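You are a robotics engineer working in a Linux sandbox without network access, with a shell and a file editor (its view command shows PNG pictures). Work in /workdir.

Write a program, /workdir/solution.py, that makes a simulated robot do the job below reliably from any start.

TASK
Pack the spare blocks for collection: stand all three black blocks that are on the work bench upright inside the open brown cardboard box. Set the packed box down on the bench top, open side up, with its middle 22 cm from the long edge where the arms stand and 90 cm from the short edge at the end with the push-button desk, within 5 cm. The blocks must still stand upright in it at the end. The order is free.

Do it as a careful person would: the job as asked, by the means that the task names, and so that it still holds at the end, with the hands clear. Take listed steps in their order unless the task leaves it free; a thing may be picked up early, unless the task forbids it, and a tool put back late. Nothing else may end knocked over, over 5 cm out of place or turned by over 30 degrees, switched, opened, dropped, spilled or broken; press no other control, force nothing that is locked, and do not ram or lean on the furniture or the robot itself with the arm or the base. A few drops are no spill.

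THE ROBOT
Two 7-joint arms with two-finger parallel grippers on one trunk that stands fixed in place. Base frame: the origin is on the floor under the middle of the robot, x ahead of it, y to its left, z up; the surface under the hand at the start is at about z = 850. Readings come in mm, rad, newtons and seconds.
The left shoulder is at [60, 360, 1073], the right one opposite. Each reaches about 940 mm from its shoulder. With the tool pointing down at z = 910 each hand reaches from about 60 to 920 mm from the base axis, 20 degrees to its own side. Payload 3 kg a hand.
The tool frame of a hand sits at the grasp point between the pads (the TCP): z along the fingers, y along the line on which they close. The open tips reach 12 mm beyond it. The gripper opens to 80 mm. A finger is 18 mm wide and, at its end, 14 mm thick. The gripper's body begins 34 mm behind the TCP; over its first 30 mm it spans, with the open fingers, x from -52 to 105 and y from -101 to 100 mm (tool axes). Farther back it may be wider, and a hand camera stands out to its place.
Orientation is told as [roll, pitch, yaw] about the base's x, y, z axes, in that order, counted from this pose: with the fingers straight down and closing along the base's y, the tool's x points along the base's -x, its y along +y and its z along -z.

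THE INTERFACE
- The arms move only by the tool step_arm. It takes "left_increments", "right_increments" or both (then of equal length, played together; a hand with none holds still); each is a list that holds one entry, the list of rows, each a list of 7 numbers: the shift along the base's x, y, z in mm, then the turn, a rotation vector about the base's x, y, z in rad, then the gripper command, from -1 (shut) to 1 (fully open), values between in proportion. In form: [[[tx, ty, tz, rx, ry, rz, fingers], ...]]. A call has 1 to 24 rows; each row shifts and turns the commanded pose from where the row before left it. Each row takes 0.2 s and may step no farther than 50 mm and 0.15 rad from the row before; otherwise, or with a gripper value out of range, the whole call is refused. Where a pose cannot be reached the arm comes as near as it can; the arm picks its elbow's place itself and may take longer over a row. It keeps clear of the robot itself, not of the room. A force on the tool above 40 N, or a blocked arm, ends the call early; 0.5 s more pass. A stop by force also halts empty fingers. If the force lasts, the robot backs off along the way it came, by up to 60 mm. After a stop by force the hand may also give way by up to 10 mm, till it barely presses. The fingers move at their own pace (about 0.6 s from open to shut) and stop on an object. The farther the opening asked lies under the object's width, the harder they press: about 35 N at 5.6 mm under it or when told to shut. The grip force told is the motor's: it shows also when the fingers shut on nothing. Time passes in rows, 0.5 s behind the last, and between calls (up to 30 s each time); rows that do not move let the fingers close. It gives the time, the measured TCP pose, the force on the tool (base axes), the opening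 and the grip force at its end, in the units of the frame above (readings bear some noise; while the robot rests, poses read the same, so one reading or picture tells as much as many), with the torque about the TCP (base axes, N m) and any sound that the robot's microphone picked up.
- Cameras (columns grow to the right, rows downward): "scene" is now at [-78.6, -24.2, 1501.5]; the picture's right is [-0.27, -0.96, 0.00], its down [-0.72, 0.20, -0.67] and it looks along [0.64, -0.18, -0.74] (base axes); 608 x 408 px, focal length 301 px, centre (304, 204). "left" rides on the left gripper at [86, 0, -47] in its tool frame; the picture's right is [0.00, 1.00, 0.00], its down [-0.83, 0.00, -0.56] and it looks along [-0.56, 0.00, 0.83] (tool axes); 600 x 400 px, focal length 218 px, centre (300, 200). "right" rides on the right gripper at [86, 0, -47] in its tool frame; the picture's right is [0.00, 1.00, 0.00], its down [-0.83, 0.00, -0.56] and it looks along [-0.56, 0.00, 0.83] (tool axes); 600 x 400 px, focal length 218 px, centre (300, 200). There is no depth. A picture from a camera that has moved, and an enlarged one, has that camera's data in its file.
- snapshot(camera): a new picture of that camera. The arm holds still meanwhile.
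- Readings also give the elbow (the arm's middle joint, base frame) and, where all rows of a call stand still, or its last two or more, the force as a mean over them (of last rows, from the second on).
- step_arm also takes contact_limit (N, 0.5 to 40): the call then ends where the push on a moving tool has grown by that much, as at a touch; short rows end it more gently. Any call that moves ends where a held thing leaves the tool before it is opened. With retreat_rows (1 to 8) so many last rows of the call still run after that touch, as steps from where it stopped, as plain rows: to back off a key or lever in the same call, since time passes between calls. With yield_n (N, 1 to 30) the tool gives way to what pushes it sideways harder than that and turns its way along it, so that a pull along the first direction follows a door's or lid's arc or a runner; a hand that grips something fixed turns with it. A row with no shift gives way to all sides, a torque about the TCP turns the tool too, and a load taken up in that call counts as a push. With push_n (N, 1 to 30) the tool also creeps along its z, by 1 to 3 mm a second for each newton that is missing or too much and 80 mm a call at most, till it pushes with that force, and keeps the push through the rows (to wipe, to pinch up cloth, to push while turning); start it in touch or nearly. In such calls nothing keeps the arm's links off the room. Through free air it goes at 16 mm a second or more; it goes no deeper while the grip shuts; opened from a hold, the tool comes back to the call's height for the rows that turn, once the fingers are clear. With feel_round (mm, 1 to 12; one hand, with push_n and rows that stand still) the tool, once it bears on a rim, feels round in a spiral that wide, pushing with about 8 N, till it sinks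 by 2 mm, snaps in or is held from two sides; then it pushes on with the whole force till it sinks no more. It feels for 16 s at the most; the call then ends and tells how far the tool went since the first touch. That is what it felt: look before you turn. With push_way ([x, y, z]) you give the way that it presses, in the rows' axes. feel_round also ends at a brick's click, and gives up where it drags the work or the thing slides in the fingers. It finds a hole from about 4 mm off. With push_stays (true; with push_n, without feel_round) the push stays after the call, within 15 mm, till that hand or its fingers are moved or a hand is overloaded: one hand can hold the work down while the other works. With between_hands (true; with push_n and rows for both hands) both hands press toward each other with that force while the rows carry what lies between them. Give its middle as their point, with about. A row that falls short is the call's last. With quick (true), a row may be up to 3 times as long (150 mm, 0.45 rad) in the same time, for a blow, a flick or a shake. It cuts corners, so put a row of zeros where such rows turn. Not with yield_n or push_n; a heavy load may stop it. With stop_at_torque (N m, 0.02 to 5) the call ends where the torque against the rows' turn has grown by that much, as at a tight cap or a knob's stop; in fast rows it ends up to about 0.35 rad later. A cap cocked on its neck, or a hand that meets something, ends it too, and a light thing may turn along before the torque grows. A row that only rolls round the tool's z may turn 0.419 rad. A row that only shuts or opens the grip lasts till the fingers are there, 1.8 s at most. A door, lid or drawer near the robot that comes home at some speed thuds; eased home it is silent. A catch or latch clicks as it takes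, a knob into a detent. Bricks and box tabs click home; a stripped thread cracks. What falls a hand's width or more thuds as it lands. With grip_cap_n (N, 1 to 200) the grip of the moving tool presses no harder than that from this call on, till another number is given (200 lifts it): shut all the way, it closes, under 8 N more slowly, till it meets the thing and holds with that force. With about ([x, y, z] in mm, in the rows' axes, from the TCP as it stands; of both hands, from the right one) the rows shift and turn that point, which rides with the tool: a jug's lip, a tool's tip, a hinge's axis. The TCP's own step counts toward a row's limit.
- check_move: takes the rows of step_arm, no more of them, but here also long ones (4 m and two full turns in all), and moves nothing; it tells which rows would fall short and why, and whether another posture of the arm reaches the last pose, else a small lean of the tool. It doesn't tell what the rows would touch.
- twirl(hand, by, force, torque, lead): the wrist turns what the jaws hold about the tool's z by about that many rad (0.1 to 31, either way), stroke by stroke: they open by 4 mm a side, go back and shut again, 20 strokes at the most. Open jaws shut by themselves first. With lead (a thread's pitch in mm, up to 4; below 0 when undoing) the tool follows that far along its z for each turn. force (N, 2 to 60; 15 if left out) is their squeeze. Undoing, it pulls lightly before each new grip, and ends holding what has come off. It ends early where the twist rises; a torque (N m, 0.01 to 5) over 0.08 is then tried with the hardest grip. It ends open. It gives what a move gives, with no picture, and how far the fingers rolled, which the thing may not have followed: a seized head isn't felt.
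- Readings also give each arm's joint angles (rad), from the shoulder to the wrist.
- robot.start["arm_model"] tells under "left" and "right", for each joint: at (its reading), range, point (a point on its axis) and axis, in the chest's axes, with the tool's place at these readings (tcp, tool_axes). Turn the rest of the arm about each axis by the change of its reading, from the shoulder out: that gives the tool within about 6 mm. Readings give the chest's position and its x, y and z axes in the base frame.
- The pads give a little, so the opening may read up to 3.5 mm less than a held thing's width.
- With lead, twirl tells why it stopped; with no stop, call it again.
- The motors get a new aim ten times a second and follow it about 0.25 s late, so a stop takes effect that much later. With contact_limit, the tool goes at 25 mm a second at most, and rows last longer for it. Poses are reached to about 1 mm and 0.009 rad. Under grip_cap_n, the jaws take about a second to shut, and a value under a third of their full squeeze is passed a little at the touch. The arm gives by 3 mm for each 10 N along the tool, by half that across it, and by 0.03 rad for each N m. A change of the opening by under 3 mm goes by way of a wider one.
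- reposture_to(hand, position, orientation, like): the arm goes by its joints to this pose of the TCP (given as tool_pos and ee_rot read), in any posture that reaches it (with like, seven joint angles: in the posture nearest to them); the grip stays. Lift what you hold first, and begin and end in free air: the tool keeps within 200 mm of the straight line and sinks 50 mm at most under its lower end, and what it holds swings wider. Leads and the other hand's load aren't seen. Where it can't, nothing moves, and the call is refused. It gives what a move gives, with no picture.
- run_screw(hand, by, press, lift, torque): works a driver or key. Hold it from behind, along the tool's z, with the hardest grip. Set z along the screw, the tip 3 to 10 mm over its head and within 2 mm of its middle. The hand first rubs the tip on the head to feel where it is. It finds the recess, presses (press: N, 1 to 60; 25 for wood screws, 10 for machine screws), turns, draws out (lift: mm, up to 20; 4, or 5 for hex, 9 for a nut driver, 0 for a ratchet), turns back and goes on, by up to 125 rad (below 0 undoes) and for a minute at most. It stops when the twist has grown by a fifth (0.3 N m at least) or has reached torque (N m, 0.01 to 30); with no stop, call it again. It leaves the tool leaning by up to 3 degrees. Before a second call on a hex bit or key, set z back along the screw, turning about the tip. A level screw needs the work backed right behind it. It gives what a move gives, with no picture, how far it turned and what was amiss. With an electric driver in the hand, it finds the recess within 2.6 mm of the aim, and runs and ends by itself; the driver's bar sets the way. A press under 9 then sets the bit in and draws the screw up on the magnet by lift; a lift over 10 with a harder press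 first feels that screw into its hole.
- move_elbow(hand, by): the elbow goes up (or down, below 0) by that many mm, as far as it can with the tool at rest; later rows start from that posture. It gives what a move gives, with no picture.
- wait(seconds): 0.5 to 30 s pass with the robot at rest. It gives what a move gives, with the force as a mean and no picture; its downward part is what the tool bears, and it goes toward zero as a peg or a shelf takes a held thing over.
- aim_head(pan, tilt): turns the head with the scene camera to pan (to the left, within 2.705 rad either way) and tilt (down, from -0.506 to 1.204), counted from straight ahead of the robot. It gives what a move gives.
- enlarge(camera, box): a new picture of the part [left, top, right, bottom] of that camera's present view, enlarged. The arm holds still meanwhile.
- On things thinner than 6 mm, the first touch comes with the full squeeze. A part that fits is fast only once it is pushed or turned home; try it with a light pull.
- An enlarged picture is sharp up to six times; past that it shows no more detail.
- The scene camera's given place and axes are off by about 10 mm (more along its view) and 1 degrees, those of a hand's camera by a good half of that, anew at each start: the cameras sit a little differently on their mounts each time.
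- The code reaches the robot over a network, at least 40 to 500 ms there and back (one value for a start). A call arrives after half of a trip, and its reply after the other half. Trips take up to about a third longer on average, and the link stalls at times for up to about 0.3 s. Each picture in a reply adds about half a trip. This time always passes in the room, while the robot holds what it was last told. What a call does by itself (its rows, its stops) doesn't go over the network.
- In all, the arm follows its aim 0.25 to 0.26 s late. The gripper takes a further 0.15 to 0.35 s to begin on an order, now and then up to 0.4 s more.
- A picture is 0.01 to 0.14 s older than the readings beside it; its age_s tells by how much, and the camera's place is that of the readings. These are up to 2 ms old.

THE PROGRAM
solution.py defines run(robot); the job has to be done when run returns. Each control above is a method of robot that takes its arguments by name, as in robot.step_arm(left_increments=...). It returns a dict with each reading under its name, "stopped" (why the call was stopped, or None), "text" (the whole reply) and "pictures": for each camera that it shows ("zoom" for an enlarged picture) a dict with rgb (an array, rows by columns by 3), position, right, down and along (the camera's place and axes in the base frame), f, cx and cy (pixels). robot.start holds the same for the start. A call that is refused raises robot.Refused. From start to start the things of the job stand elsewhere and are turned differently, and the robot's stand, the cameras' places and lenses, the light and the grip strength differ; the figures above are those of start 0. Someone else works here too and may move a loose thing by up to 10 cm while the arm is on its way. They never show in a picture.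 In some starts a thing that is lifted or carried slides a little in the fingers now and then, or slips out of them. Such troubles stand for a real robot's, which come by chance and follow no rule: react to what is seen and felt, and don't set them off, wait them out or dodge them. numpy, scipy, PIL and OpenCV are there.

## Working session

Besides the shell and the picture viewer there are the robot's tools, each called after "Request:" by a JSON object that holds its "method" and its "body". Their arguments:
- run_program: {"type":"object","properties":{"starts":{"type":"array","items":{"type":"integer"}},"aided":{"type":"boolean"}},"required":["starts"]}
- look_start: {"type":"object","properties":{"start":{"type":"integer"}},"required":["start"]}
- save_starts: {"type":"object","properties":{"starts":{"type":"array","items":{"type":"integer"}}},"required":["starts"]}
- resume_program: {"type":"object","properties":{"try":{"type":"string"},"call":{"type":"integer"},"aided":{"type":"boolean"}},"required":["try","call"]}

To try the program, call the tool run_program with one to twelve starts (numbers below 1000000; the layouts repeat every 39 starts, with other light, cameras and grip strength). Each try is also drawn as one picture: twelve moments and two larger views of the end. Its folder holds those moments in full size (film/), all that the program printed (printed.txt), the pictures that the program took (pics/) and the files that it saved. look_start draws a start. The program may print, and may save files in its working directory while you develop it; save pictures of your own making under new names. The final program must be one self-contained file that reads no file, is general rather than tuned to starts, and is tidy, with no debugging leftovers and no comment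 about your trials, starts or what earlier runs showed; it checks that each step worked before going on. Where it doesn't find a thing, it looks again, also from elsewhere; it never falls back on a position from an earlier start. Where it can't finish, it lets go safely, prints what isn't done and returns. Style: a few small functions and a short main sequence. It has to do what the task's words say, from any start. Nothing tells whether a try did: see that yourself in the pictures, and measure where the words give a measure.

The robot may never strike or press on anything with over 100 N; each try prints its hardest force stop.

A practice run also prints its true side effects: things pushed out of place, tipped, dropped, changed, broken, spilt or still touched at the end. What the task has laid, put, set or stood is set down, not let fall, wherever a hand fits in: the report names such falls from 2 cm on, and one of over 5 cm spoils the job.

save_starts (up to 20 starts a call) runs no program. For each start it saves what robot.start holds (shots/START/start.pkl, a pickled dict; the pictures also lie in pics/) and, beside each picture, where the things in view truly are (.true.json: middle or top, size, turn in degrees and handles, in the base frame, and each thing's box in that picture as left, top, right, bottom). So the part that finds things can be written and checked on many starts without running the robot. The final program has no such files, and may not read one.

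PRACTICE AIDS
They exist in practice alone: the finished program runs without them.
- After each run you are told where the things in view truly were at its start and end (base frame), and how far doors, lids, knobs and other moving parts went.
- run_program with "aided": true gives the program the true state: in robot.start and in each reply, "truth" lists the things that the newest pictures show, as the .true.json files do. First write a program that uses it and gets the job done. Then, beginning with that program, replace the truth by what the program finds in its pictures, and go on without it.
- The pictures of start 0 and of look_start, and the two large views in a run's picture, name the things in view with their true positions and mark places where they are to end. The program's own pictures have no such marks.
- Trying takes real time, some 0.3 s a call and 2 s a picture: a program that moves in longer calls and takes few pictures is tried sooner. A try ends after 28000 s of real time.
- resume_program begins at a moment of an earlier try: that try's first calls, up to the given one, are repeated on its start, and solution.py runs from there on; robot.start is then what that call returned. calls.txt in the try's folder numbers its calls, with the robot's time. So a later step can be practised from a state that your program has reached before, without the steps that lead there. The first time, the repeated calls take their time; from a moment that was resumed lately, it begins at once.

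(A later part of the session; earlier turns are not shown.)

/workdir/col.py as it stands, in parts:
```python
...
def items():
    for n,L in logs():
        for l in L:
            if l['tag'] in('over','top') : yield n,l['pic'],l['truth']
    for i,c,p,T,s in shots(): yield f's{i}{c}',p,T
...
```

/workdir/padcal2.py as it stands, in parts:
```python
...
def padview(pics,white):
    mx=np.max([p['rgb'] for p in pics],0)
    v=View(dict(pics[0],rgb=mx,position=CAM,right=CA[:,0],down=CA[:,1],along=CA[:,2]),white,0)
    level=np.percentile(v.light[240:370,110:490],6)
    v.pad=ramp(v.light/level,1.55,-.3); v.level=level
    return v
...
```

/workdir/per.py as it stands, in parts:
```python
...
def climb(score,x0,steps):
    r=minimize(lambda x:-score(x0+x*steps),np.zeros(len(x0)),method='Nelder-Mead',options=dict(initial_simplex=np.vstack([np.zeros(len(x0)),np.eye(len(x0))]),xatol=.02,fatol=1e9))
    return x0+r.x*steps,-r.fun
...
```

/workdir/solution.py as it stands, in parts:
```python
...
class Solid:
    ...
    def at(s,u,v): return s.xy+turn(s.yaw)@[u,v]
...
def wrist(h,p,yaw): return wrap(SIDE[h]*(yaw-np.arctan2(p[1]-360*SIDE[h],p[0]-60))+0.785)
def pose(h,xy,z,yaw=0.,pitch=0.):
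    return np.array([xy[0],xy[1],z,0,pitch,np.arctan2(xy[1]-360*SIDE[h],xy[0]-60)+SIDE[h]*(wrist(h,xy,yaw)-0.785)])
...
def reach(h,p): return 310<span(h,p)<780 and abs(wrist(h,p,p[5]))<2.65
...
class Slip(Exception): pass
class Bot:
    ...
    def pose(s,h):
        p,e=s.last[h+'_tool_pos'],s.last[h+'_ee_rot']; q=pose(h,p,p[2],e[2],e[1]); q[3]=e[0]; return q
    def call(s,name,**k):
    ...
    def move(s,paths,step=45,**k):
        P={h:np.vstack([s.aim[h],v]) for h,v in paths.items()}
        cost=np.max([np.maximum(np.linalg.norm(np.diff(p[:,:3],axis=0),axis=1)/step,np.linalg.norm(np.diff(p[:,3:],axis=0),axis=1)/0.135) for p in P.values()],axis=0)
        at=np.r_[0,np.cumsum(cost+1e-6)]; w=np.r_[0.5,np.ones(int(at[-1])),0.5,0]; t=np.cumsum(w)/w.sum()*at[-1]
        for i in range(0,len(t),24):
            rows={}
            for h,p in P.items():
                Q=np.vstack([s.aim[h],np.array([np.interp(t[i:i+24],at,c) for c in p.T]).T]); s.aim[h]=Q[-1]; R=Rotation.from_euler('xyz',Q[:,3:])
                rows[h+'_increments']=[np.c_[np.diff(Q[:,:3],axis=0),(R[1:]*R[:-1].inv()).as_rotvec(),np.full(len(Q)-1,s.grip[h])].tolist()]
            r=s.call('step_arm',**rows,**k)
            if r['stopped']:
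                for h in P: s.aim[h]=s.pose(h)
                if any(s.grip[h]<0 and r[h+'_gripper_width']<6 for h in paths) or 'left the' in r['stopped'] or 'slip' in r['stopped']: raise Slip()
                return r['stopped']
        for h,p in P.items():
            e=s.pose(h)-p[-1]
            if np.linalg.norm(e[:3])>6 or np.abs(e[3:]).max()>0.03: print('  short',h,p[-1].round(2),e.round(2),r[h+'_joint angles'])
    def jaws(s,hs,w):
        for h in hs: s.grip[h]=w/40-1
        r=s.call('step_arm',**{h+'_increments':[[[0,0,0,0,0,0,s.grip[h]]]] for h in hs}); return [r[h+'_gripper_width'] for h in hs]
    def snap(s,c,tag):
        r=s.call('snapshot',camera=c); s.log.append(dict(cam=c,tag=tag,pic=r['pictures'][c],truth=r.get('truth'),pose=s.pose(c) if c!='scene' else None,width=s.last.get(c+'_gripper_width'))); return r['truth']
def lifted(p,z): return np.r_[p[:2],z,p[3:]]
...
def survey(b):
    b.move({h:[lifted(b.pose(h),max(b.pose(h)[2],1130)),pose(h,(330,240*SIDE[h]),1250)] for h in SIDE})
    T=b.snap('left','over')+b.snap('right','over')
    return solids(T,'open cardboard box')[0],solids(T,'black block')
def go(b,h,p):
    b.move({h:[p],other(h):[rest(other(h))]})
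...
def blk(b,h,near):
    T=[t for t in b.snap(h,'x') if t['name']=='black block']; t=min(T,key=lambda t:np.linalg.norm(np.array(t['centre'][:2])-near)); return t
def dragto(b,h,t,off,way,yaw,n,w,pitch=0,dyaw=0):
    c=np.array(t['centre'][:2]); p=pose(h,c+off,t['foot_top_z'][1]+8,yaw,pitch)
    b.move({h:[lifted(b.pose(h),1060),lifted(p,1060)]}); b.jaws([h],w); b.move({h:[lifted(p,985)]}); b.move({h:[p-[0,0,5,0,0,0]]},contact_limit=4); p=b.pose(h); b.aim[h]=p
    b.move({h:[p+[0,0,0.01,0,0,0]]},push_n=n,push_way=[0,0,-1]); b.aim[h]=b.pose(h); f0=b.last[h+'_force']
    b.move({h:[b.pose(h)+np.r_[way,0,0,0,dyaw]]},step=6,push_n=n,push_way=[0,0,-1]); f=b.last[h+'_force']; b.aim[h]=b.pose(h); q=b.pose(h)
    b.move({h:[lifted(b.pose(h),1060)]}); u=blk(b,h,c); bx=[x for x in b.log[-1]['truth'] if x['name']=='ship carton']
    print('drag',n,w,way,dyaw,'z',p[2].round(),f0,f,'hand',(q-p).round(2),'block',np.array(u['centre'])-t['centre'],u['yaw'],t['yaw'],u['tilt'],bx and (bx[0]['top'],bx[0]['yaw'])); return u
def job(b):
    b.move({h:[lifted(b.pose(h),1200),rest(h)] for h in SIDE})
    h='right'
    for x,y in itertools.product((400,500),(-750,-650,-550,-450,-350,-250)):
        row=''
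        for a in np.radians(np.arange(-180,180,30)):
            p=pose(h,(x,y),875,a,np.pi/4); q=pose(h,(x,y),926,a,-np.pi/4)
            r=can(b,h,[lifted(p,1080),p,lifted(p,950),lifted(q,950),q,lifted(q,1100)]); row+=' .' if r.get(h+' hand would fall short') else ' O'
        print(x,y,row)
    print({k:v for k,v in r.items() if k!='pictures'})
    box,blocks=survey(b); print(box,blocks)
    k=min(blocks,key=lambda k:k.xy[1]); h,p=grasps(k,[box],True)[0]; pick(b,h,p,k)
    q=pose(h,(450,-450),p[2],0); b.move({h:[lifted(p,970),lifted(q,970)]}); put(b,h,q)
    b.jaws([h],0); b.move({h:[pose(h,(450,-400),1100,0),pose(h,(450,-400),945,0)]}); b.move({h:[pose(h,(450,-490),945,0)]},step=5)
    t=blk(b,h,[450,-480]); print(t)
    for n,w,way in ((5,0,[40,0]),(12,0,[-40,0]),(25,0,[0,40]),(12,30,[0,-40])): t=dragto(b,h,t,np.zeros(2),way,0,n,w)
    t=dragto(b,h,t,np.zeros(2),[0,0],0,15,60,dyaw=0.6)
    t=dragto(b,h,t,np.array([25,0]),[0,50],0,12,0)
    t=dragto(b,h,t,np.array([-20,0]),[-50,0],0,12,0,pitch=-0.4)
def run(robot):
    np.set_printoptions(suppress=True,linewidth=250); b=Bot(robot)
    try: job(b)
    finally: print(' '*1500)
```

Request:
{"method": "run_program", "body": {"starts": [2], "aided": true}}

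```text
start 2: the program crashed; ended at 75 s after 169 calls; force stops 0; side effects: block tipped; block is still touched; picture: runs/009_start2/film.png
truly, at the start (base frame, mm): black block middle [417.0, 170.0, 898.0], turned -98.0 degrees; black block middle [321.0, -64.0, 898.0], turned -89.0 degrees; black block middle [455.0, -165.0, 898.0], turned -67.0 degrees; open cardboard box middle [739.0, 22.0, 930.0], turned 81.0 degrees; work bench top [710.0, 250.0, 850.0], turned -90.0 degrees; pivot bush middle [652.0, -292.0, 863.0], turned -90.0 degrees; pivot bush middle [678.0, -308.0, 863.0], turned -50.0 degrees; pivot bush middle [648.0, -322.0, 863.0], turned -70.0 degrees; parts bin middle [710.0, -320.0, 885.0], turned -90.0 degrees; pivot bush middle [722.0, -285.0, 864.0], turned -131.0 degrees; pivot bush middle [677.0, -353.0, 864.0], turned -76.0 degrees; pivot bush middle [724.0, -340.0, 864.0], turned 34.0 degrees; line start button middle [725.0, -475.0, 943.0], slid to -0.0 (shut 0.0, open 4.0); far belt button middle [815.0, -475.0, 943.0], slid to -0.0 (shut 0.0, open 4.0); cap screw middle [871.0, -308.0, 859.0], turned 20.0 degrees; cap screw middle [867.0, -354.0, 859.0], turned 94.0 degrees
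truly, at the end (base frame, mm): black block middle [417.0, 170.0, 898.0], turned -98.0 degrees; black block middle [321.0, -64.0, 898.0], turned -89.0 degrees; black block middle [451.0, -515.0, 868.0], turned -180.0 degrees; open cardboard box middle [739.0, 22.0, 930.0], turned 81.0 degrees; work bench top [710.0, 250.0, 850.0], turned -90.0 degrees; oil cup middle [610.0, -720.0, 885.0], turned -90.0 degrees; pivot bush middle [648.0, -322.0, 863.0], turned -70.0 degrees; line start button middle [725.0, -475.0, 943.0], slid to -0.0 (shut 0.0, open 4.0); pivot bush middle [677.0, -353.0, 864.0], turned -76.0 degrees; stop button middle [725.0, -570.0, 943.0], slid to -0.0 (shut 0.0, open 4.0); pivot bush middle [678.0, -308.0, 863.0], turned -50.0 degrees; pivot bush middle [724.0, -340.0, 864.0], turned 34.0 degrees; parts bin middle [710.0, -320.0, 885.0], turned -90.0 degrees; far belt button middle [815.0, -475.0, 943.0], slid to -0.0 (shut 0.0, open 4.0); near belt button middle [815.0, -570.0, 943.0], slid to -0.0 (shut 0.0, open 4.0); plug gauge middle [547.0, 485.0, 856.0], turned -78.0 degrees
truly, parts that move: line start button slides from 0 (shut) to 4 (open) mm: -0 at the start, -0 to -0 on the way, -0 at the end; far belt button slides from 0 (shut) to 4 (open) mm: -0 at the start, -0 to -0 on the way, -0 at the end; stop button slides from 0 (shut) to 4 (open) mm: -0 at the start, -0 to -0 on the way, -0 at the end; reset button slides from 0 (shut) to 4 (open) mm: -0 at the start, -0 to -0 on the way, -0 at the end; near belt button slides from 0 (shut) to 4 (open) mm: -0 at the start, -0 to -0 on the way, -0 at the end; emergency stop button slides from 0 (shut) to 7 (open) mm: 0 at the start, 0 to 0 on the way, 0 at the end
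                                                                                                                                                                                                                                                                                                                                                                                                                                                                                                                                                                                                                                                                                                                                                                                                                                                                                                                                                                                                                                                                                                                                                                                                                                                           
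Traceback (most recent call last):
  File "solution.py", line 149, in run
    try: job(b)
         ~~~^^^
  File "solution.py", line 143, in job
    for n,w,way in ((5,0,[40,0]),(12,0,[-40,0]),(25,0,[0,40]),(12,30,[0,-40])): t=dragto(b,h,t,np.zeros(2),way,0,n,w)
                                                                                  ~~~~~~^^^^^^^^^^^^^^^^^^^^^^^^^^^^^
  File "solution.py", line 123, in dragto
    b.move({h:[lifted(b.pose(h),1060),lifted(p,1060)]}); b.jaws([h],w); b.move({h:[lifted(p,985)]}); b.move({h:[p-[0,0,5,0,0,0]]},contact_limit=4); p=b.pose(h); b.aim[h]=p
                                                                                                     ~~~~~~^^^^^^^^^^^^^^^^^^^^^^^^^^^^^^^^^^^^^^^
  File "solution.py", line 56, in move
    if any(s.grip[h]<0 and r[h+'_gripper_width']<6 for h in paths) or 'left the' in r['stopped'] or 'slip' in r['stopped']: raise Slip()
                                                                                                                            ^^^^^^^^^^^^
<run_path>.Slip
```

```bash
cd /workdir && cut -c1-400 runs/009_start2/printed.txt | head -22; sed -i "s/if any(s.grip\[h\]<0 and r/if any(s.hold and s.grip[h]<0 and r/; s/for x,y in itertools.product((400,500),(-750,-650,-550,-450,-350,-250)):/for x,y in itertools.product((400,),(-750,)):/" solution.py
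```

```text
400 -750  O O O O O O O O O O O O
400 -650  O O O O O O O O O O O O
400 -550  . O O O O O O O O O O O
400 -450  . . O O O O . O O O O .
400 -350  . . O O O O O O O O O .
400 -250  . . . O O O O O O O O O
500 -750  O O O O O O O O O O O O
500 -650  O O O O O O O O O O O O
500 -550  O O O O O O O O O O O O
500 -450  O O O O O O O O O O O O
500 -350  O O O O O O O O O O O O
500 -250  O O O O O O O O O O O O
{'stopped': None, 'text': 'every row is in reach', 'every row is in reach': '', 'truth': [{'name': 'black block', 'centre': [417.0, 170.0, 898.0], 'size': [72.0, 36.0, 96.0], 'yaw': -98.0, 'tilt': 0, 'foot_top_z': [850.0, 946.0]}, {'name': 'black block', 'centre': [321.0, -64.0, 898.0], 'size': [72.0, 36.0, 96.0], 'yaw': -89.0, 'tilt': 0, 'foot_top_z': [850.0, 946.0]}, {'name': 'black block', 'cen
<[739.  22.] 81 [348. 267. 160.]> [<[417. 170.] -98 [72. 36. 96.]>, <[321. -64.] -89 [72. 36. 96.]>, <[ 455. -165.] -67 [72. 36. 96.]>]
grip right 35.6 33.2 t 43.0
   put 2.5 [0.4, 0.2, -2.3] t 51.4
{'name': 'black block', 'centre': [451.0, -515.0, 868.0], 'size': [72.0, 36.0, 96.0], 'yaw': -180.0, 'tilt': 90, 'foot_top_z': [850.0, 886.0]}
                                                                                                                                                                                                                                                                                                                                                                                                                
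Traceback (most recent call last):
```

Request:
{"method": "run_program", "body": {"starts": [2], "aided": true}}

```text
start 2: the program crashed; ended at 89 s after 64 calls; force stops 0; side effects: none; picture: runs/010_start2/film.png
truly, at the start (base frame, mm): black block middle [417.0, 170.0, 898.0], turned -98.0 degrees; black block middle [321.0, -64.0, 898.0], turned -89.0 degrees; black block middle [455.0, -165.0, 898.0], turned -67.0 degrees; open cardboard box middle [739.0, 22.0, 930.0], turned 81.0 degrees; work bench top [710.0, 250.0, 850.0], turned -90.0 degrees; pivot bush middle [652.0, -292.0, 863.0], turned -90.0 degrees; pivot bush middle [678.0, -308.0, 863.0], turned -50.0 degrees; pivot bush middle [648.0, -322.0, 863.0], turned -70.0 degrees; parts bin middle [710.0, -320.0, 885.0], turned -90.0 degrees; pivot bush middle [722.0, -285.0, 864.0], turned -131.0 degrees; pivot bush middle [677.0, -353.0, 864.0], turned -76.0 degrees; pivot bush middle [724.0, -340.0, 864.0], turned 34.0 degrees; line start button middle [725.0, -475.0, 943.0], slid to -0.0 (shut 0.0, open 4.0); far belt button middle [815.0, -475.0, 943.0], slid to -0.0 (shut 0.0, open 4.0); cap screw middle [871.0, -308.0, 859.0], turned 20.0 degrees; cap screw middle [867.0, -354.0, 859.0], turned 94.0 degrees
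truly, at the end (base frame, mm): black block middle [417.0, 170.0, 898.0], turned -98.0 degrees; black block middle [321.0, -64.0, 898.0], turned -89.0 degrees; black block middle [454.0, -526.0, 898.0], turned -180.0 degrees; open cardboard box middle [739.0, 22.0, 930.0], turned 81.0 degrees; work bench top [710.0, 250.0, 850.0], turned -90.0 degrees; oil cup middle [610.0, -720.0, 885.0], turned -90.0 degrees; stop button middle [725.0, -570.0, 943.0], slid to -0.0 (shut 0.0, open 4.0); line start button middle [725.0, -475.0, 943.0], slid to -0.0 (shut 0.0, open 4.0); pivot bush middle [648.0, -322.0, 863.0], turned -70.0 degrees; pivot bush middle [677.0, -353.0, 864.0], turned -76.0 degrees; pivot bush middle [678.0, -308.0, 863.0], turned -50.0 degrees; pivot bush middle [724.0, -340.0, 864.0], turned 34.0 degrees; parts bin middle [710.0, -320.0, 885.0], turned -90.0 degrees; near belt button middle [815.0, -570.0, 943.0], slid to -0.0 (shut 0.0, open 4.0); far belt button middle [815.0, -475.0, 943.0], slid to -0.0 (shut 0.0, open 4.0); pivot bush middle [722.0, -285.0, 864.0], turned -131.0 degrees
truly, parts that move: line start button slides from 0 (shut) to 4 (open) mm: -0 at the start, -0 to -0 on the way, -0 at the end; far belt button slides from 0 (shut) to 4 (open) mm: -0 at the start, -0 to -0 on the way, -0 at the end; stop button slides from 0 (shut) to 4 (open) mm: -0 at the start, -0 to -0 on the way, -0 at the end; reset button slides from 0 (shut) to 4 (open) mm: -0 at the start, -0 to -0 on the way, -0 at the end; near belt button slides from 0 (shut) to 4 (open) mm: -0 at the start, -0 to -0 on the way, -0 at the end; emergency stop button slides from 0 (shut) to 7 (open) mm: 0 at the start, 0 to 0 on the way, 0 at the end
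                                                                                                                                                                                                                                                                                                                                                                                                                                                                                                                                                                                                                                                                                                                                                                                                                                                                                                                                                                                                                                                                                                                                                                                                                                                                                                                                                                                                    
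Traceback (most recent call last):
  File "solution.py", line 149, in run
    try: job(b)
         ~~~^^^
  File "solution.py", line 143, in job
    for n,w,way in ((5,0,[40,0]),(12,0,[-40,0]),(25,0,[0,40]),(12,30,[0,-40])): t=dragto(b,h,t,np.zeros(2),way,0,n,w)
                                                                                  ~~~~~~^^^^^^^^^^^^^^^^^^^^^^^^^^^^^
  File "solution.py", line 126, in dragto
    b.move({h:[lifted(b.pose(h),1060)]}); u=blk(b,h,c); bx=[x for x in b.log[-1]['truth'] if x['name']=='ship carton']
    ~~~~~~^^^^^^^^^^^^^^^^^^^^^^^^^^^^^^
  File "solution.py", line 56, in move
    if any(s.hold and s.grip[h]<0 and r[h+'_gripper_width']<6 for h in paths) or 'left the' in r['stopped'] or 'slip' in r['stopped']: raise Slip()
                                                                                                                                       ^^^^^^^^^^^^
<run_path>.Slip
```

```bash
cd /workdir && grep -a -E "drag|short|!!" runs/010_start2/printed.txt | cut -c1-330
```

```text
drag 5 0 [40, 0] 0 z 958.0 [-0.9, -0.4, 4.0] [-2.2, -0.7, 5.5] hand [39.4  0.3 -0.2  0.   0.   0. ] block [38. 17. -3.] -178.0 180.0 0 []
drag 12 0 [-40, 0] 0 z 958.0 [-3.7, 1.8, 14.3] [3.9, 0.6, 11.4] hand [-37.6   -0.2    0.    -0.    -0.01  -0.  ] block [-38.   0.   0.] -178.0 -178.0 0 []
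  short right [ 452. -495. 1060.    0.    0.    0.] [-2.  -0.1 -5.8 -0.   0.  -0. ] [-0.164, -0.394, -0.162, 2.524, -0.075, 1.011, -0.271]
  short right [ 452. -495.  985.    0.    0.    0.] [-2.6  0.1 -6.   0.   0.  -0. ] [-0.159, -0.274, -0.176, 2.625, -0.07, 0.792, -0.278]
  short right [ 451.4  -456.1  1060.     -0.01   -0.     -0.  ] [ -1.5    0.7  -12.2    0.01   0.01  -0.  ] [-0.122, -0.419, -0.112, 2.564, -0.061, 1.002, -0.188]
drag 25 0 [0, 40] 0 z 958.0 [-8.8, 1.9, 25.7] [-4.1, 0.8, 24.4] hand [ 1.2  40.1   3.6  -0.01 -0.01  0.  ] block [2. 7. 0.] -178.0 -178.0 0 []
  short right [ 454. -488. 1060.    0.    0.    0.] [ -0.9   -0.7  -10.5    0.01   0.01   0.  ] [-0.147, -0.38, -0.166, 2.52, -0.065, 1.009, -0.265]
  short right [ 454. -488.  985.    0.    0.    0.] [ -2.2    0.5  -11.7    0.01   0.01  -0.  ] [-0.141, -0.26, -0.18, 2.628, -0.056, 0.782, -0.274]
  !! 52 88.5 stopped in row 2 (right hand): the held thing left the tool; the commanded pose is now the measured one ['stopped in row 2 (right hand): the held thing left the tool; the commanded pose is now the measured one'] [[328.2, 500.0, 1249.6], [451.0, -526.6, 961.6]] [79.9, 30.0]
    for n,w,way in ((5,0,[40,0]),(12,0,[-40,0]),(25,0,[0,40]),(12,30,[0,-40])): t=dragto(b,h,t,np.zeros(2),way,0,n,w)
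  File "solution.py", line 126, in dragto
```

```bash
cd /workdir && python3 - <<'EOF'
s=open('solution.py').read()
s=s.replace("if any(s.hold and s.grip[h]<0 and r[h+'_gripper_width']<6 for h in paths) or 'left the' in r['stopped'] or 'slip' in r['stopped']: raise Slip()","if s.hold and 'left the' in r['stopped']: raise Slip()")
s=s.replace("b.move({h:[lifted(b.pose(h),1060)]}); u=blk","b.move({h:[lifted(b.pose(h),1060)]}); b.move({h:[lifted(b.pose(h),1060)]}); b.aim[h]=b.pose(h); u=blk")
s=s.replace("pose(h,(450,-490),945,0)]},step=5)","pose(h,(450,-515),945,0)]},step=5)")
s=s.replace("b.move({h:[lifted(p,985)]}); b.move({h:[p-","b.move({h:[lifted(p,p[2]+30)]}); b.move({h:[p-")
s=s.replace("def run(robot):","""    box,blocks=survey(b)
    p=pose(h,t['centre'][:2],872,np.radians(t['yaw'])+np.pi/2); 
    if abs(wrist(h,p,p[5]))>1.6: p=pose(h,t['centre'][:2],872,np.radians(t['yaw'])-np.pi/2)
    b.jaws([h],80); go(b,h,lifted(p,1080)); b.move({h:[lifted(p,930)]}); b.move({h:[p]},contact_limit=6); print('grip',b.jaws([h],0))
    q=pose(h,box.at(0,40),878,box.yaw-np.pi/2); b.move({h:[lifted(p,1080),lifted(q,1080),lifted(q,985)]}); b.move({h:[q-[0,0,5,0,0,0]]},contact_limit=4); b.jaws([h],80); b.move({h:[lifted(q,1080)]})
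    t=blk(b,h,box.xy); print('drag in box',t,box); a=box.yaw-np.pi/2
    for n,w,way in ((6,0,[0,40]),(12,0,[0,-40]),(6,0,[30,0]),(12,0,[-30,0])): t=dragto(b,h,t,np.array([15,0]),way,a,n,w)
    t=dragto(b,h,t,np.array([25,-15]),[30,0],a,10,0)
def run(robot):""")
open('solution.py','w').write(s)
EOF
```

```text
(no output)
```

Request:
{"method": "run_program", "body": {"starts": [2], "aided": true}}

```text
start 2: the program ran to its end; ended at 226 s after 155 calls; force stops 4, the hardest at 40 N; side effects: block tipped; block was dropped, not set down; black block was let fall 6 cm into its place; picture: runs/011_start2/film.png
truly, at the start (base frame, mm): black block middle [417.0, 170.0, 898.0], turned -98.0 degrees; black block middle [321.0, -64.0, 898.0], turned -89.0 degrees; black block middle [455.0, -165.0, 898.0], turned -67.0 degrees; open cardboard box middle [739.0, 22.0, 930.0], turned 81.0 degrees; work bench top [710.0, 250.0, 850.0], turned -90.0 degrees; pivot bush middle [652.0, -292.0, 863.0], turned -90.0 degrees; pivot bush middle [678.0, -308.0, 863.0], turned -50.0 degrees; pivot bush middle [648.0, -322.0, 863.0], turned -70.0 degrees; parts bin middle [710.0, -320.0, 885.0], turned -90.0 degrees; pivot bush middle [722.0, -285.0, 864.0], turned -131.0 degrees; pivot bush middle [677.0, -353.0, 864.0], turned -76.0 degrees; pivot bush middle [724.0, -340.0, 864.0], turned 34.0 degrees; line start button middle [725.0, -475.0, 943.0], slid to -0.0 (shut 0.0, open 4.0); far belt button middle [815.0, -475.0, 943.0], slid to -0.0 (shut 0.0, open 4.0); cap screw middle [871.0, -308.0, 859.0], turned 20.0 degrees; cap screw middle [867.0, -354.0, 859.0], turned 94.0 degrees
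truly, at the end (base frame, mm): black block middle [417.0, 170.0, 898.0], turned -98.0 degrees; ship carton top [750.0, 15.0, 856.0], turned 81.0 degrees; black block middle [321.0, -64.0, 898.0], turned -89.0 degrees; black block middle [748.0, 24.0, 874.0], turned -99.0 degrees; open cardboard box middle [753.0, 16.0, 930.0], turned 81.0 degrees; work bench top [710.0, 250.0, 850.0], turned -90.0 degrees; parts bin middle [710.0, -320.0, 885.0], turned -90.0 degrees; pivot bush middle [648.0, -322.0, 863.0], turned -70.0 degrees; parts bin middle [910.0, -320.0, 885.0], turned -90.0 degrees; pivot bush middle [677.0, -353.0, 864.0], turned -76.0 degrees; plug gauge middle [547.0, 485.0, 856.0], turned -78.0 degrees
truly, parts that move: line start button slides from 0 (shut) to 4 (open) mm: -0 at the start, -0 to -0 on the way, -0 at the end; far belt button slides from 0 (shut) to 4 (open) mm: -0 at the start, -0 to -0 on the way, -0 at the end; stop button slides from 0 (shut) to 4 (open) mm: -0 at the start, -0 to -0 on the way, -0 at the end; reset button slides from 0 (shut) to 4 (open) mm: -0 at the start, -0 to -0 on the way, -0 at the end; near belt button slides from 0 (shut) to 4 (open) mm: -0 at the start, -0 to -0 on the way, -0 at the end; emergency stop button slides from 0 (shut) to 7 (open) mm: 0 at the start, 0 to 0 on the way, 0 at the end
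983, 0.941, 1.07, 1.452, 0.316]
  !! 139 220.8 None ['stops so far: 4, the hardest at 40 N'] [[329.4, 499.3, 1249.6], [747.4, 8.6, 904.2]] [79.9, 0.2]
  !! 140 223.1 None ['stops so far: 4, the hardest at 40 N'] [[329.4, 499.3, 1249.6], [776.0, 9.0, 904.4]] [79.9, 0.2]
  !! 141 224.9 None ['stops so far: 4, the hardest at 40 N'] [[329.8, 499.2, 1249.5], [775.2, 8.4, 946.8]] [79.9, 0.0]
  short right [ 776.      9.   1060.      0.     -0.     -0.16] [  -0.8    -0.6  -113.2     0.     -0.01    0.  ] [-2.48, -1.319, 2.246, 0.4, 0.86, 1.552, 0.508]
  !! 142 226.2 None ['stops so far: 4, the hardest at 40 N'] [[329.8, 499.4, 1249.4], [774.4, 7.4, 947.1]] [79.9, 0.0]
  short right [ 775.2     8.4  1060.      0.01   -0.01   -0.15] [  -0.8    -1.   -112.9     0.01   -0.01   -0.  ] [-2.36, -1.29, 2.091, 0.595, 0.993, 1.515, 0.429]
drag 10 0 [30, 0] 0 z 904.0 [-1.9, -1.3, 9.6] [-4.0, -0.2, 9.4] hand [29.1  0.7  0.3  0.  -0.   0. ] block [20.  2.  0.] -99.0 -99.0 90 ([750.0, 15.0, 856.0], 81.0)
```

```bash
cd /workdir && grep -a -E "drag|short|!!|grip" runs/011_start2/printed.txt | cut -c1-260
```

```text
grip right 36.1 32.9 t 19.9
drag 5 0 [40, 0] 0 z 898.0 [-1.8, 1.0, 5.0] [-1.7, -0.8, 6.0] hand [39.6  0.2  0.1  0.   0.  -0. ] block [39.  0.  0.] -180.0 180.0 90 []
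drag 12 0 [-40, 0] 0 z 898.0 [-3.5, 1.7, 12.2] [4.4, 1.7, 12.0] hand [-36.9   -0.3    0.     0.    -0.01  -0.  ] block [-38.   0.   0.] -180.0 -180.0 90 []
  short right [ 453.5 -468.9 1060.    -0.    -0.     0. ] [ -5.4    3.7  -11.     0.     0.01   0.  ] [-0.126, -0.421, -0.133, 2.56, -0.066, 1.004, -0.216]
  short right [ 448.1  -465.2  1060.     -0.      0.01    0.01] [ -5.     3.   -10.9    0.01   0.01   0.  ] [-0.124, -0.431, -0.133, 2.567, -0.061, 1.019, -0.216]
drag 25 0 [0, 40] 0 z 898.0 [-7.2, 2.8, 24.1] [0.7, -7.9, 26.5] hand [ 3.6  37.5  -0.1  -0.   -0.01  0.  ] block [ 2. 38.  0.] -180.0 -180.0 90 []
  short right [ 456.2 -508.  1060.    -0.    -0.    -0. ] [-3.  -1.4 -8.   0.   0.   0. ] [-0.173, -0.37, -0.183, 2.51, -0.079, 0.993, -0.3]
  short right [ 453.2 -509.4 1060.    -0.    -0.     0. ] [-1.3 -0.1 -6.9  0.   0.  -0. ] [-0.173, -0.377, -0.183, 2.51, -0.079, 0.998, -0.3]
drag 12 30 [0, -40] 0 z 898.0 [-3.2, -1.4, 13.1] [-1.5, 0.3, 13.9] hand [  1.2 -40.1  -0.2   0.   -0.    0. ] block [  0. -39.   0.] -180.0 -180.0 90 []
  short right [ 456.4  -508.4  1060.      0.      0.      0.59] [-2.   1.5 -5.8  0.   0.   0. ] [-0.15, -0.368, -0.195, 2.498, -0.084, 1.012, -0.885]
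  short right [ 454.4 -506.9 1060.     0.     0.     0.6] [-1.7  1.2 -6.7  0.   0.  -0. ] [-0.15, -0.374, -0.195, 2.505, -0.086, 1.012, -0.883]
drag 15 60 [0, 0] 0.6 z 898.0 [-5.4, 1.0, 15.4] [-0.2, -1.3, 15.8] hand [ 1.7  -1.1  -0.1   0.   -0.    0.59] block [ 1. -2.  0.] -151.0 -180.0 90 []
  short right [ 479.1 -460.  1060.     0.     0.     0. ] [-1.3  1.3 -6.   0.   0.  -0. ] [-0.157, -0.337, -0.072, 2.475, -0.028, 1.005, -0.213]
  short right [ 477.8 -458.7 1060.     0.     0.     0. ] [-1.   1.7 -6.2  0.   0.  -0. ] [-0.155, -0.34, -0.07, 2.48, -0.028, 1.005, -0.209]
drag 12 0 [0, 50] 0 z 898.0 [-1.8, 1.0, 13.0] [-0.1, -3.8, 13.0] hand [ 0.3 49.1  0.   0.  -0.  -0. ] block [ 0. 49.  0.] -151.0 -151.0 90 []
  short right [ 385.9  -461.4  1060.     -0.     -0.4     0.01] [-3.2   1.1  -5.1   0.    0.01 -0.  ] [-0.855, -0.993, 0.541, 2.93, 0.826, 0.902, -0.918]
drag 12 0 [-50, 0] 0 z 901.0 [1.1, 0.7, 8.7] [2.5, -0.1, 15.9] hand [-48.3   -0.8   -0.3   -0.    -0.01  -0.  ] block [-48.  -1.   0.] -150.0 -151.0 90 []
grip [72.0]
drag in box {'name': 'black block', 'centre': [703.0, 29.0, 874.0], 'size': [72.0, 36.0, 96.0], 'yaw': -99.0, 'tilt': 90, 'foot_top_z': [856.0, 892.0]} <[739.  22.] 81 [348. 267. 160.]>
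  !! 101 170.8 stopped in row 5 (right hand): the force on the tool passed its limit at 40 N (the readings are from after the stop); the commanded pose is now the measured one ['stops so far: 1, the hardest at 40 N', 'stopped in row 5 (right hand): the force o
  !! 103 173.1 None ['stops so far: 1, the hardest at 40 N'] [[329.7, 499.2, 1249.5], [715.2, 29.0, 957.8]] [79.9, 0.0]
  !! 104 175.6 None ['stops so far: 1, the hardest at 40 N'] [[329.8, 499.2, 1249.5], [715.5, 67.2, 957.5]] [79.9, 0.0]
  !! 105 177.2 None ['stops so far: 1, the hardest at 40 N'] [[329.9, 499.1, 1249.5], [714.8, 67.4, 1050.2]] [79.9, 0.0]
  short right [ 715.5    67.2  1060.      0.      0.02   -0.16] [-0.7   0.2  -9.8  -0.   -0.02 -0.  ] [-2.332, -1.201, 2.04, 0.422, 1.004, 1.73, 0.59]
  !! 106 178.5 None ['stops so far: 1, the hardest at 40 N'] [[329.9, 499.2, 1249.5], [713.9, 68.3, 1049.1]] [79.9, 0.0]
  short right [ 714.8    67.4  1060.      0.      0.     -0.16] [ -0.9    0.9  -10.9   -0.    -0.02  -0.01] [-2.22, -1.134, 2.061, 0.63, 0.925, 1.648, 0.539]
drag 6 0 [0, 40] 0 z 958.0 [-1.5, 0.1, 4.7] [1.5, -2.0, 5.0] hand [ 0.3 38.4 -0.6  0.   0.   0. ] block [-3. 26.  0.] -103.0 -99.0 90 ([734.0, 44.0, 856.0], 78.0)
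  !! 108 180.1 None ['stops so far: 1, the hardest at 40 N'] [[330.0, 499.2, 1249.5], [716.2, 55.0, 1060.1]] [79.9, 0.0]
  !! 109 180.9 None ['stops so far: 1, the hardest at 40 N'] [[330.0, 499.1, 1249.5], [716.3, 54.9, 1060.1]] [79.9, 0.0]
  !! 110 182.5 stopped in row 5 (right hand): the force on the tool passed its limit at 40 N (the readings are from after the stop); the commanded pose is now the measured one ['stops so far: 2, the hardest at 40 N', 'stopped in row 5 (right hand): the force o
  !! 112 184.8 None ['stops so far: 2, the hardest at 40 N'] [[329.6, 499.2, 1249.6], [713.1, 54.0, 957.2]] [79.9, 0.0]
  !! 113 187.3 None ['stops so far: 2, the hardest at 40 N'] [[329.7, 499.3, 1249.5], [713.5, 15.5, 955.6]] [79.9, 0.0]
  !! 114 188.9 None ['stops so far: 2, the hardest at 40 N'] [[329.9, 499.1, 1249.5], [715.7, 13.3, 1052.8]] [79.9, 0.0]
  short right [ 713.5    15.5  1060.     -0.      0.04   -0.16] [ 2.2  -2.2  -7.2   0.   -0.03  0.01] [-2.082, -1.042, 1.97, 0.962, 0.918, 1.587, 0.353]
  !! 115 190.3 None ['stops so far: 2, the hardest at 40 N'] [[330.0, 499.2, 1249.5], [716.8, 11.6, 1053.8]] [79.9, 0.0]
  short right [ 715.7    13.3  1060.     -0.      0.     -0.15] [ 1.1  -1.7  -6.2   0.   -0.03  0.01] [-2.046, -1.031, 1.951, 1.018, 0.913, 1.541, 0.323]
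drag 12 0 [0, -40] 0 z 959.0 [-1.3, 0.1, 9.9] [2.4, 5.5, 13.1] hand [ -0.8  -38.3   -3.8   -0.     0.02  -0.01] block [  3. -32.   0.] -99.0 -103.0 90 ([737.0, 14.0, 856.0], 81.0)
  !! 117 191.9 None ['stops so far: 2, the hardest at 40 N'] [[329.9, 499.1, 1249.5], [718.5, 22.7, 1059.2]] [79.9, 0.0]
  !! 118 192.7 None ['stops so far: 2, the hardest at 40 N'] [[329.9, 499.2, 1249.5], [718.5, 22.6, 1059.4]] [79.9, 0.0]
  !! 119 194.2 stopped in row 5 (right hand): the force on the tool passed its limit at 40 N (the readings are from after the stop); the commanded pose is now the measured one ['stops so far: 3, the hardest at 40 N', 'stopped in row 5 (right hand): the force o
  !! 121 196.6 None ['stops so far: 3, the hardest at 40 N'] [[329.8, 499.2, 1249.6], [716.6, 24.3, 957.0]] [79.9, 0.0]
  !! 122 198.9 None ['stops so far: 3, the hardest at 40 N'] [[329.7, 499.2, 1249.6], [746.0, 24.3, 957.2]] [79.9, 0.0]
  !! 123 200.5 None ['stops so far: 3, the hardest at 40 N'] [[330.0, 499.1, 1249.5], [746.3, 23.1, 1024.0]] [79.9, 0.0]
  short right [ 746.     24.3  1060.      0.      0.02   -0.15] [  0.3   -1.2  -36.     0.    -0.01  -0.01] [-2.37, -1.204, 2.084, 0.501, 0.965, 1.676, 0.499]
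  !! 124 201.8 None ['stops so far: 3, the hardest at 40 N'] [[329.7, 499.4, 1249.4], [746.4, 21.3, 1023.7]] [79.9, 0.0]
  short right [ 746.3    23.1  1060.      0.      0.01   -0.16] [  0.1   -1.8  -36.3   -0.    -0.01  -0.  ] [-2.307, -1.183, 2.039, 0.607, 0.983, 1.646, 0.461]
drag 6 0 [30, 0] 0 z 958.0 [-1.1, -0.2, 6.1] [-2.0, -0.6, 5.5] hand [29.2   0.4  -1.2   0.    0.01  0.  ] block [29. -1.  0.] -99.0 -99.0 90 ([766.0, 14.0, 856.0], 81.0)
  !! 126 203.4 None ['stops so far: 3, the hardest at 40 N'] [[329.9, 499.3, 1249.4], [745.5, 20.3, 1043.8]] [79.9, 0.0]
  short right [ 747.     22.   1060.      0.      0.     -0.16] [ -1.5  -1.7 -16.2   0.    0.   -0. ] [-2.393, -1.194, 2.07, 0.454, 0.974, 1.707, 0.513]
  !! 127 204.2 None ['stops so far: 3, the hardest at 40 N'] [[329.9, 499.2, 1249.4], [745.4, 20.3, 1043.7]] [79.9, 0.0]
  !! 128 205.7 stopped in row 4 (right hand): the force on the tool passed its limit at 40 N (the readings are from after the stop); the commanded pose is now the measured one ['stops so far: 4, the hardest at 40 N', 'stopped in row 4 (right hand): the force o
  !! 130 208.1 None ['stops so far: 4, the hardest at 40 N'] [[329.6, 499.4, 1249.5], [744.3, 20.1, 956.2]] [79.9, 0.0]
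  !! 131 210.3 None ['stops so far: 4, the hardest at 40 N'] [[329.5, 499.5, 1249.4], [714.7, 21.6, 952.9]] [79.9, 0.0]
  !! 132 212.0 None ['stops so far: 4, the hardest at 40 N'] [[329.8, 499.2, 1249.5], [717.6, 19.3, 1053.3]] [79.9, 0.0]
  short right [ 714.7    21.6  1060.      0.      0.04   -0.17] [ 2.9  -2.3  -6.7   0.   -0.03  0.01] [-2.093, -1.101, 1.883, 0.906, 1.028, 1.641, 0.363]
  !! 133 213.3 None ['stops so far: 4, the hardest at 40 N'] [[329.8, 499.3, 1249.4], [720.0, 17.6, 1053.7]] [79.9, 0.0]
  short right [ 717.6    19.3  1060.      0.01    0.01   -0.16] [ 2.4  -1.7  -6.3  -0.   -0.02  0.01] [-2.072, -1.101, 1.871, 0.935, 1.023, 1.611, 0.337]
drag 12 0 [-30, 0] 0 z 959.0 [0.6, 0.3, 7.6] [0.8, 5.5, 11.7] hand [-30.9    1.6   -5.8   -0.     0.02  -0.01] block [-4.  0.  0.] -99.0 -99.0 90 ([762.0, 13.0, 856.0], 81.0)
  !! 135 214.9 None ['stops so far: 4, the hardest at 40 N'] [[330.1, 498.9, 1249.5], [748.4, 7.5, 1060.7]] [79.9, 0.0]
  !! 136 215.8 None ['stops so far: 4, the hardest at 40 N'] [[329.8, 499.2, 1249.5], [748.3, 7.7, 1060.8]] [79.9, 0.0]
  !! 137 217.4 None ['stops so far: 4, the hardest at 40 N'] [[329.8, 499.3, 1249.4], [747.1, 8.3, 929.3]] [79.9, 0.0]
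  short right [753.     7.   930.     0.     0.    -0.16] [-5.9  1.3 -0.7  0.   0.   0. ] [-2.14, -1.246, 1.983, 0.941, 1.07, 1.452, 0.316]
  !! 139 220.8 None ['stops so far: 4, the hardest at 40 N'] [[329.4, 499.3, 1249.6], [747.4, 8.6, 904.2]] [79.9, 0.2]
  !! 140 223.1 None ['stops so far: 4, the hardest at 40 N'] [[329.4, 499.3, 1249.6], [776.0, 9.0, 904.4]] [79.9, 0.2]
  !! 141 224.9 None ['stops so far: 4, the hardest at 40 N'] [[329.8, 499.2, 1249.5], [775.2, 8.4, 946.8]] [79.9, 0.0]
  short right [ 776.      9.   1060.      0.     -0.     -0.16] [  -0.8    -0.6  -113.2     0.     -0.01    0.  ] [-2.48, -1.319, 2.246, 0.4, 0.86, 1.552, 0.508]
  !! 142 226.2 None ['stops so far: 4, the hardest at 40 N'] [[329.8, 499.4, 1249.4], [774.4, 7.4, 947.1]] [79.9, 0.0]
  short right [ 775.2     8.4  1060.      0.01   -0.01   -0.15] [  -0.8    -1.   -112.9     0.01   -0.01   -0.  ] [-2.36, -1.29, 2.091, 0.595, 0.993, 1.515, 0.429]
drag 10 0 [30, 0] 0 z 904.0 [-1.9, -1.3, 9.6] [-4.0, -0.2, 9.4] hand [29.1  0.7  0.3  0.  -0.   0. ] block [20.  2.  0.] -99.0 -99.0 90 ([750.0, 15.0, 856.0], 81.0)
```

```bash
cd /workdir && df -h . | tail -1 && cat > core.py <<'EOF'
"""Stand three black blocks in the cardboard box and set the box down at its collection place.

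The robot looks, does one thing, and looks again until the pictures show the job done.
Lengths are in mm, angles in rad. A hand pose is [x, y, z, roll, pitch, yaw] in the base frame.
"""
import itertools
from dataclasses import dataclass, replace

import cv2
import numpy as np
from scipy.optimize import minimize
from scipy.spatial.transform import Rotation

SIDE = {'left': 1, 'right': -1}
BENCH, BOX_FLOOR, RIM = 850, 856, 1010
BENCH_DEPTH = 800
FROM_CORNER = np.array([220, 900])           # the box's place, from the bench's front right corner
PACKING_X = 580                              # both hands reach into the box this far ahead
SLOTS = ((0, 42), (35, -42), (-35, -42))     # places in the box that leave room for the hand
OPEN, TRAVEL, ABOVE_RIM = 80, 1080, 980      # full opening, safe TCP height, hand body just clear
QUARTER = np.pi / 2


class Setback(Exception):
    """A step did not work; the robot has to let go and look again."""


class Slip(Setback):
    """The held thing has left the fingers."""


class Lost(Exception):
    """Something that the job needs cannot be found or reached."""


# ---------------------------------------------------------------- shapes

def corners(xs, ys, zs):
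    return np.array(list(itertools.product(xs, ys, zs)), float)


def lattice(*ranges):
    return corners(*[np.linspace(a, b, int(abs(b - a) / 20) + 2) for a, b in ranges])


def spin(angle):
    return np.array([[np.cos(angle), -np.sin(angle)], [np.sin(angle), np.cos(angle)]])


def wrap(angle, period=2 * np.pi):
    return (angle + period / 2) % period - period / 2


BLOCK = np.vstack([corners((-36, 36), (-18, 18), (-48, 42)), corners((-36, 36), (-12, 12), (48,))])
LABEL = corners((-18, 18), (18,), (-41, -24))
# Which of a block's axes lie along x, y and z. A lying block's top end points along its x.
STANCES = {'upright': [0, 1, 2], 'flat': [2, 0, 1], 'on edge': [2, 1, 0]}
SHAPES = {kind: BLOCK[:, order] + [0, 0, BLOCK[:, order[2]].max()] for kind, order in STANCES.items()}
SHAPES['box'] = np.vstack([
    corners((-154, 154), (-114, 114), (0,)), corners((-158, 158), (-118, 118), (160,)),
    corners((-173, 173), (-112, 112), (60,)), corners((-152, 152), (-133, 133), (60,))])
INNER, OUTER = np.array([150, 110]), np.array([158, 118])    # half sizes of the box at its rim
PAD = np.vstack([corners((-8.9, 8.9), (40.2, 48.4), (-6.3, 7.5)), corners((-5, 5), (40.2, 48.4), (10.5,))])
FINGER = np.vstack([corners((-9, 9), (0, width), (z,))
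                    for width, z in ((14, 12), (14, -6), (20, -20), (26, -34))])
HAND = np.vstack([
    lattice((-16, 16), (-101, 101), (-34, -100)), lattice((-30, 30), (-80, 80), (-34, -100)),
    lattice((-52, 105), (-18, 18), (-34, -80)), corners((-45, 0, 45), (-45, 0, 45), (-120, -150)),
    corners((-70, 0, 70), (-70, 0, 70), (-180, -220, -260))])


@dataclass(frozen=True)
class Thing:
    """The box, or a block in one of its stances."""
    kind: str
    x: float
    y: float
    yaw: float
    foot: float = BENCH

    @property
    def xy(self):
        return np.array([self.x, self.y])

    @property
    def extent(self):
        """Half length, half width and height."""
        return SHAPES[self.kind].max(axis=0)

    @property
    def boxed(self):
        return self.foot > BENCH

    def at(self, u, v):
        return self.xy + spin(self.yaw) @ [u, v]

    def local(self, points):
        return (np.asarray(points)[..., :2] - self.xy) @ spin(self.yaw)

    def place(self, points):
        return np.c_[points[:, :2] @ spin(self.yaw).T + self.xy, points[:, 2] + self.foot]

    def outline(self):
        return self.place(SHAPES[self.kind])

    def gap(self, xy):
        """Distance from the footprint."""
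        return np.linalg.norm(np.maximum(abs(self.local(xy)) - self.extent[:2], 0), axis=-1)

    def clearance(self, points):
        """Least distance of the points from the block, or from the box's walls and hanging flaps."""
        side = self.gap(points)
        if self.kind == 'box':
            local = abs(self.local(points))
            flare = np.clip(0.16 * (RIM - points[:, 2:]), 0, 16)
            side = np.linalg.norm(np.maximum(local - OUTER - flare, 0), axis=1)
            side = np.maximum(side, (INNER - local).min(axis=1))
        return np.hypot(side, np.maximum(points[:, 2] - self.foot - self.extent[2], 0)).min()


# ---------------------------------------------------------------- hand poses

def tool_axes(pose):
    return Rotation.from_euler('xyz', pose[3:]).as_matrix() * [-1, 1, -1]


def from_tool(pose, points):
    return pose[:3] + points @ tool_axes(pose).T


def hand_points(opening):
    finger = FINGER + [0, opening / 2, 0]
    return np.vstack([HAND, finger, finger * [1, -1, 1]])


def wrist_middle(hand, xy):
    """The yaw at which the wrist is in the middle of its range."""
    return np.arctan2(xy[1] - 360 * SIDE[hand], xy[0] - 60) - SIDE[hand] * np.pi / 4


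def hand_pose(hand, xy, z, yaw=0.0, pitch=0.0):
    middle = wrist_middle(hand, xy)
    return np.array([xy[0], xy[1], z, 0, pitch, middle + wrap(yaw - middle)])


def at_height(pose, z):
    return np.r_[pose[:2], z, pose[3:]]


def strain(hand, pose):
    """How awkward a pose is for the arm; infinite if it is out of reach."""
    span = np.linalg.norm(from_tool(pose, np.array([0, 0, -207])) - [60, 360 * SIDE[hand], 1073])
    twist = abs(pose[5] - wrist_middle(hand, pose))
    if not 250 < span < 780 or twist > 2.65:
        return np.inf
    return (span - 500) ** 2 / 200 + 20 * twist ** 2


# ---------------------------------------------------------------- pictures

def ramp(value, middle, half):
    return np.clip((value - middle) / half, -1, 1)


def climb(score, start, steps):
    """The nearby maximum of score."""
    simplex = np.vstack([np.zeros(len(start)), np.eye(len(start))])
    for scale in (1, 0.3):
        best = minimize(lambda x: -score(start + x * steps * scale), simplex[0], method='Nelder-Mead',
                        options={'initial_simplex': simplex, 'xatol': 0.05, 'fatol': np.inf})
        start = start + best.x * steps * scale
    return start


class View:
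    """A hand camera's picture. Its masks run from 1 (yes) through 0 (cannot tell) to -1 (no)."""

    def __init__(self, picture, white=(1, 1, 1), shift=(0, 0, 0)):
        self.axes = np.c_[picture['right'], picture['down'], picture['along']]
        self.eye = picture['position'] + self.axes @ shift
        self.focal, self.centre = picture['f'], np.array([picture['cx'], picture['cy']]) - 0.5
        self.colour = cv2.GaussianBlur(picture['rgb'].astype(np.float32), (0, 0), 0.7) / np.float32(white)
        self.light = self.colour.mean(axis=2)
        red, green, blue = np.moveaxis(self.colour, 2, 0)
        warmth = red - blue
        hue = (red - green) / np.maximum(warmth, 0.05)
        self.dark = np.minimum(ramp(self.light, 0.3, -0.1), ramp(warmth, 0.09, -0.04))
        self.brown = np.minimum(ramp(warmth, 0.12, 0.06), ramp(abs(hue - 0.48), 0.17, -0.04))
        self.pale = np.minimum(ramp(self.light, 0.55, 0.1), ramp(warmth / (self.light + 0.01), 0.13, -0.05))

    def project(self, points):
        seen = (points - self.eye) @ self.axes
        return seen[:, :2] / np.maximum(seen[:, 2:], 5) * self.focal + self.centre

    def paint(self, points):
        """The pixels that the convex hull of the points covers."""
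        hull = cv2.convexHull(np.round(16 * self.project(points)).astype(np.int32))
        return cv2.fillConvexPoly(np.zeros(self.light.shape, np.uint8), hull, 1, shift=4).view(bool)

    def sample(self, image, points):
        """The image's values at the points, 0 outside the picture."""
        pixels = np.round(self.project(points)).astype(int)[:, ::-1] + 1
        row, column = np.clip(pixels, 0, np.add(self.light.shape, 1)).T
        return np.pad(image, 1)[row, column]

    def discount(self, corner, pose, opening):
        """Leave out the fingers, and the floor and machines beyond the bench."""
        bench = self.paint(corners((corner[0] + 4, corner[0] + BENCH_DEPTH), (corner[1], 1000), (BENCH,)))
        self.brown[bench & (self.dark > 0)] = 0
        finger = FINGER * [1.5, 1.4, 1.1] + [0, opening / 2 - 3, 0]
        for mask in (self.dark, self.brown):
            mask[~bench & (mask > 0)] = 0
            for part in (finger, finger * [1, -1, 1], corners((-50, 36), (-100, 100), (-32,))):
                mask[self.paint(from_tool(pose, part))] = 0
        return self


def mount_shift(pictures, pose, white):
    """How far the camera sits from its given place, told by the dark finger pads; None if unclear."""
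    view = View(dict(pictures[-1], rgb=np.max([picture['rgb'] for picture in pictures], axis=0)), white)
    pads = [from_tool(pose, PAD * [1, side, 1]) for side in (1, -1)]
    dark = ramp(view.light / np.percentile(view.light[240:370, 110:490], 6), 1.6, -0.3)

    def covered(shift):
        return np.concatenate([dark[view.paint(pad - view.axes @ shift)] for pad in pads])

    shift = climb(lambda shift: covered(shift).sum(), max(corners(*[(-8, 0, 8)] * 3), key=lambda s: covered(s).sum()), 4)
    return shift if covered(shift).mean() > 0.4 else None


def bench_corner(views):
    """The front right corner of the pale bench top; None if unclear."""
    xs, ys = np.arange(100, 480, 2.0), np.arange(-1250, -650, 2.0)
    pale = np.mean([view.sample(view.pale, corners(xs, ys, (BENCH,))) for view in views], axis=0)
    pale = pale.reshape(len(xs), len(ys))
    total = pale[::-1, ::-1].cumsum(axis=0).cumsum(axis=1)[::-1, ::-1]
    i, j = np.unravel_index(total.argmax(), total.shape)
    clear = i > 10 and j > 10 and max(pale[i - 10:i, j:].mean(), pale[i:, j - 10:j].mean()) < 0 < total[i, j]
    return np.array([xs[i], ys[j]]) if clear else None


# A layer is a view together with the mask in which a thing is sought.

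def cover(layers, thing):
    outline = thing.outline()
    return sum(mask[view.paint(outline)].sum() for view, mask in layers)


def match(layers, thing):
    """How fully the thing's outline is filled in the two views that show it best."""
    filled = [mask[view.paint(thing.outline())] for view, mask in layers]
    return np.mean(sorted(pixels.sum() / max(len(pixels), 400) for pixels in filled)[-2:])


def fit(layers, guess, inertia=0.0):
    """Shift and turn the guess until its outline fits; inertia holds it where the views say nothing."""
    start, scale = np.array([guess.x, guess.y, guess.yaw]), np.array([1, 1, guess.extent[0]])

    def score(x):
        return cover(layers, Thing(guess.kind, *x, guess.foot)) - inertia * np.sum(((x - start) * scale) ** 2)

    return Thing(guess.kind, *climb(score, start, 10 / scale), guess.foot)


def search(layers, kinds, seeds, foot):
    """The best fitting thing near any of the seed points; None if the masks show none."""
    votes = np.array([view.sample(mask, seeds) for view, mask in layers])
    seeds = seeds[(votes.max(axis=0) > 0.5) & (votes.min(axis=0) > -0.5)]
    if not len(seeds):
        return None
    seeds, yaws = seeds[::1 + len(seeds) // 60], np.arange(8) * np.pi / 8
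    guesses = [max((Thing(kind, x, y, yaw, foot) for x, y, _ in seeds for yaw in yaws),
                   key=lambda thing: cover(layers, thing)) for kind in kinds]
    return max((fit(layers, guess) for guess in guesses), key=lambda thing: cover(layers, thing))


def without(layers, things):
    """The layers with the pixels that these things explain set aside."""
    for thing in things:
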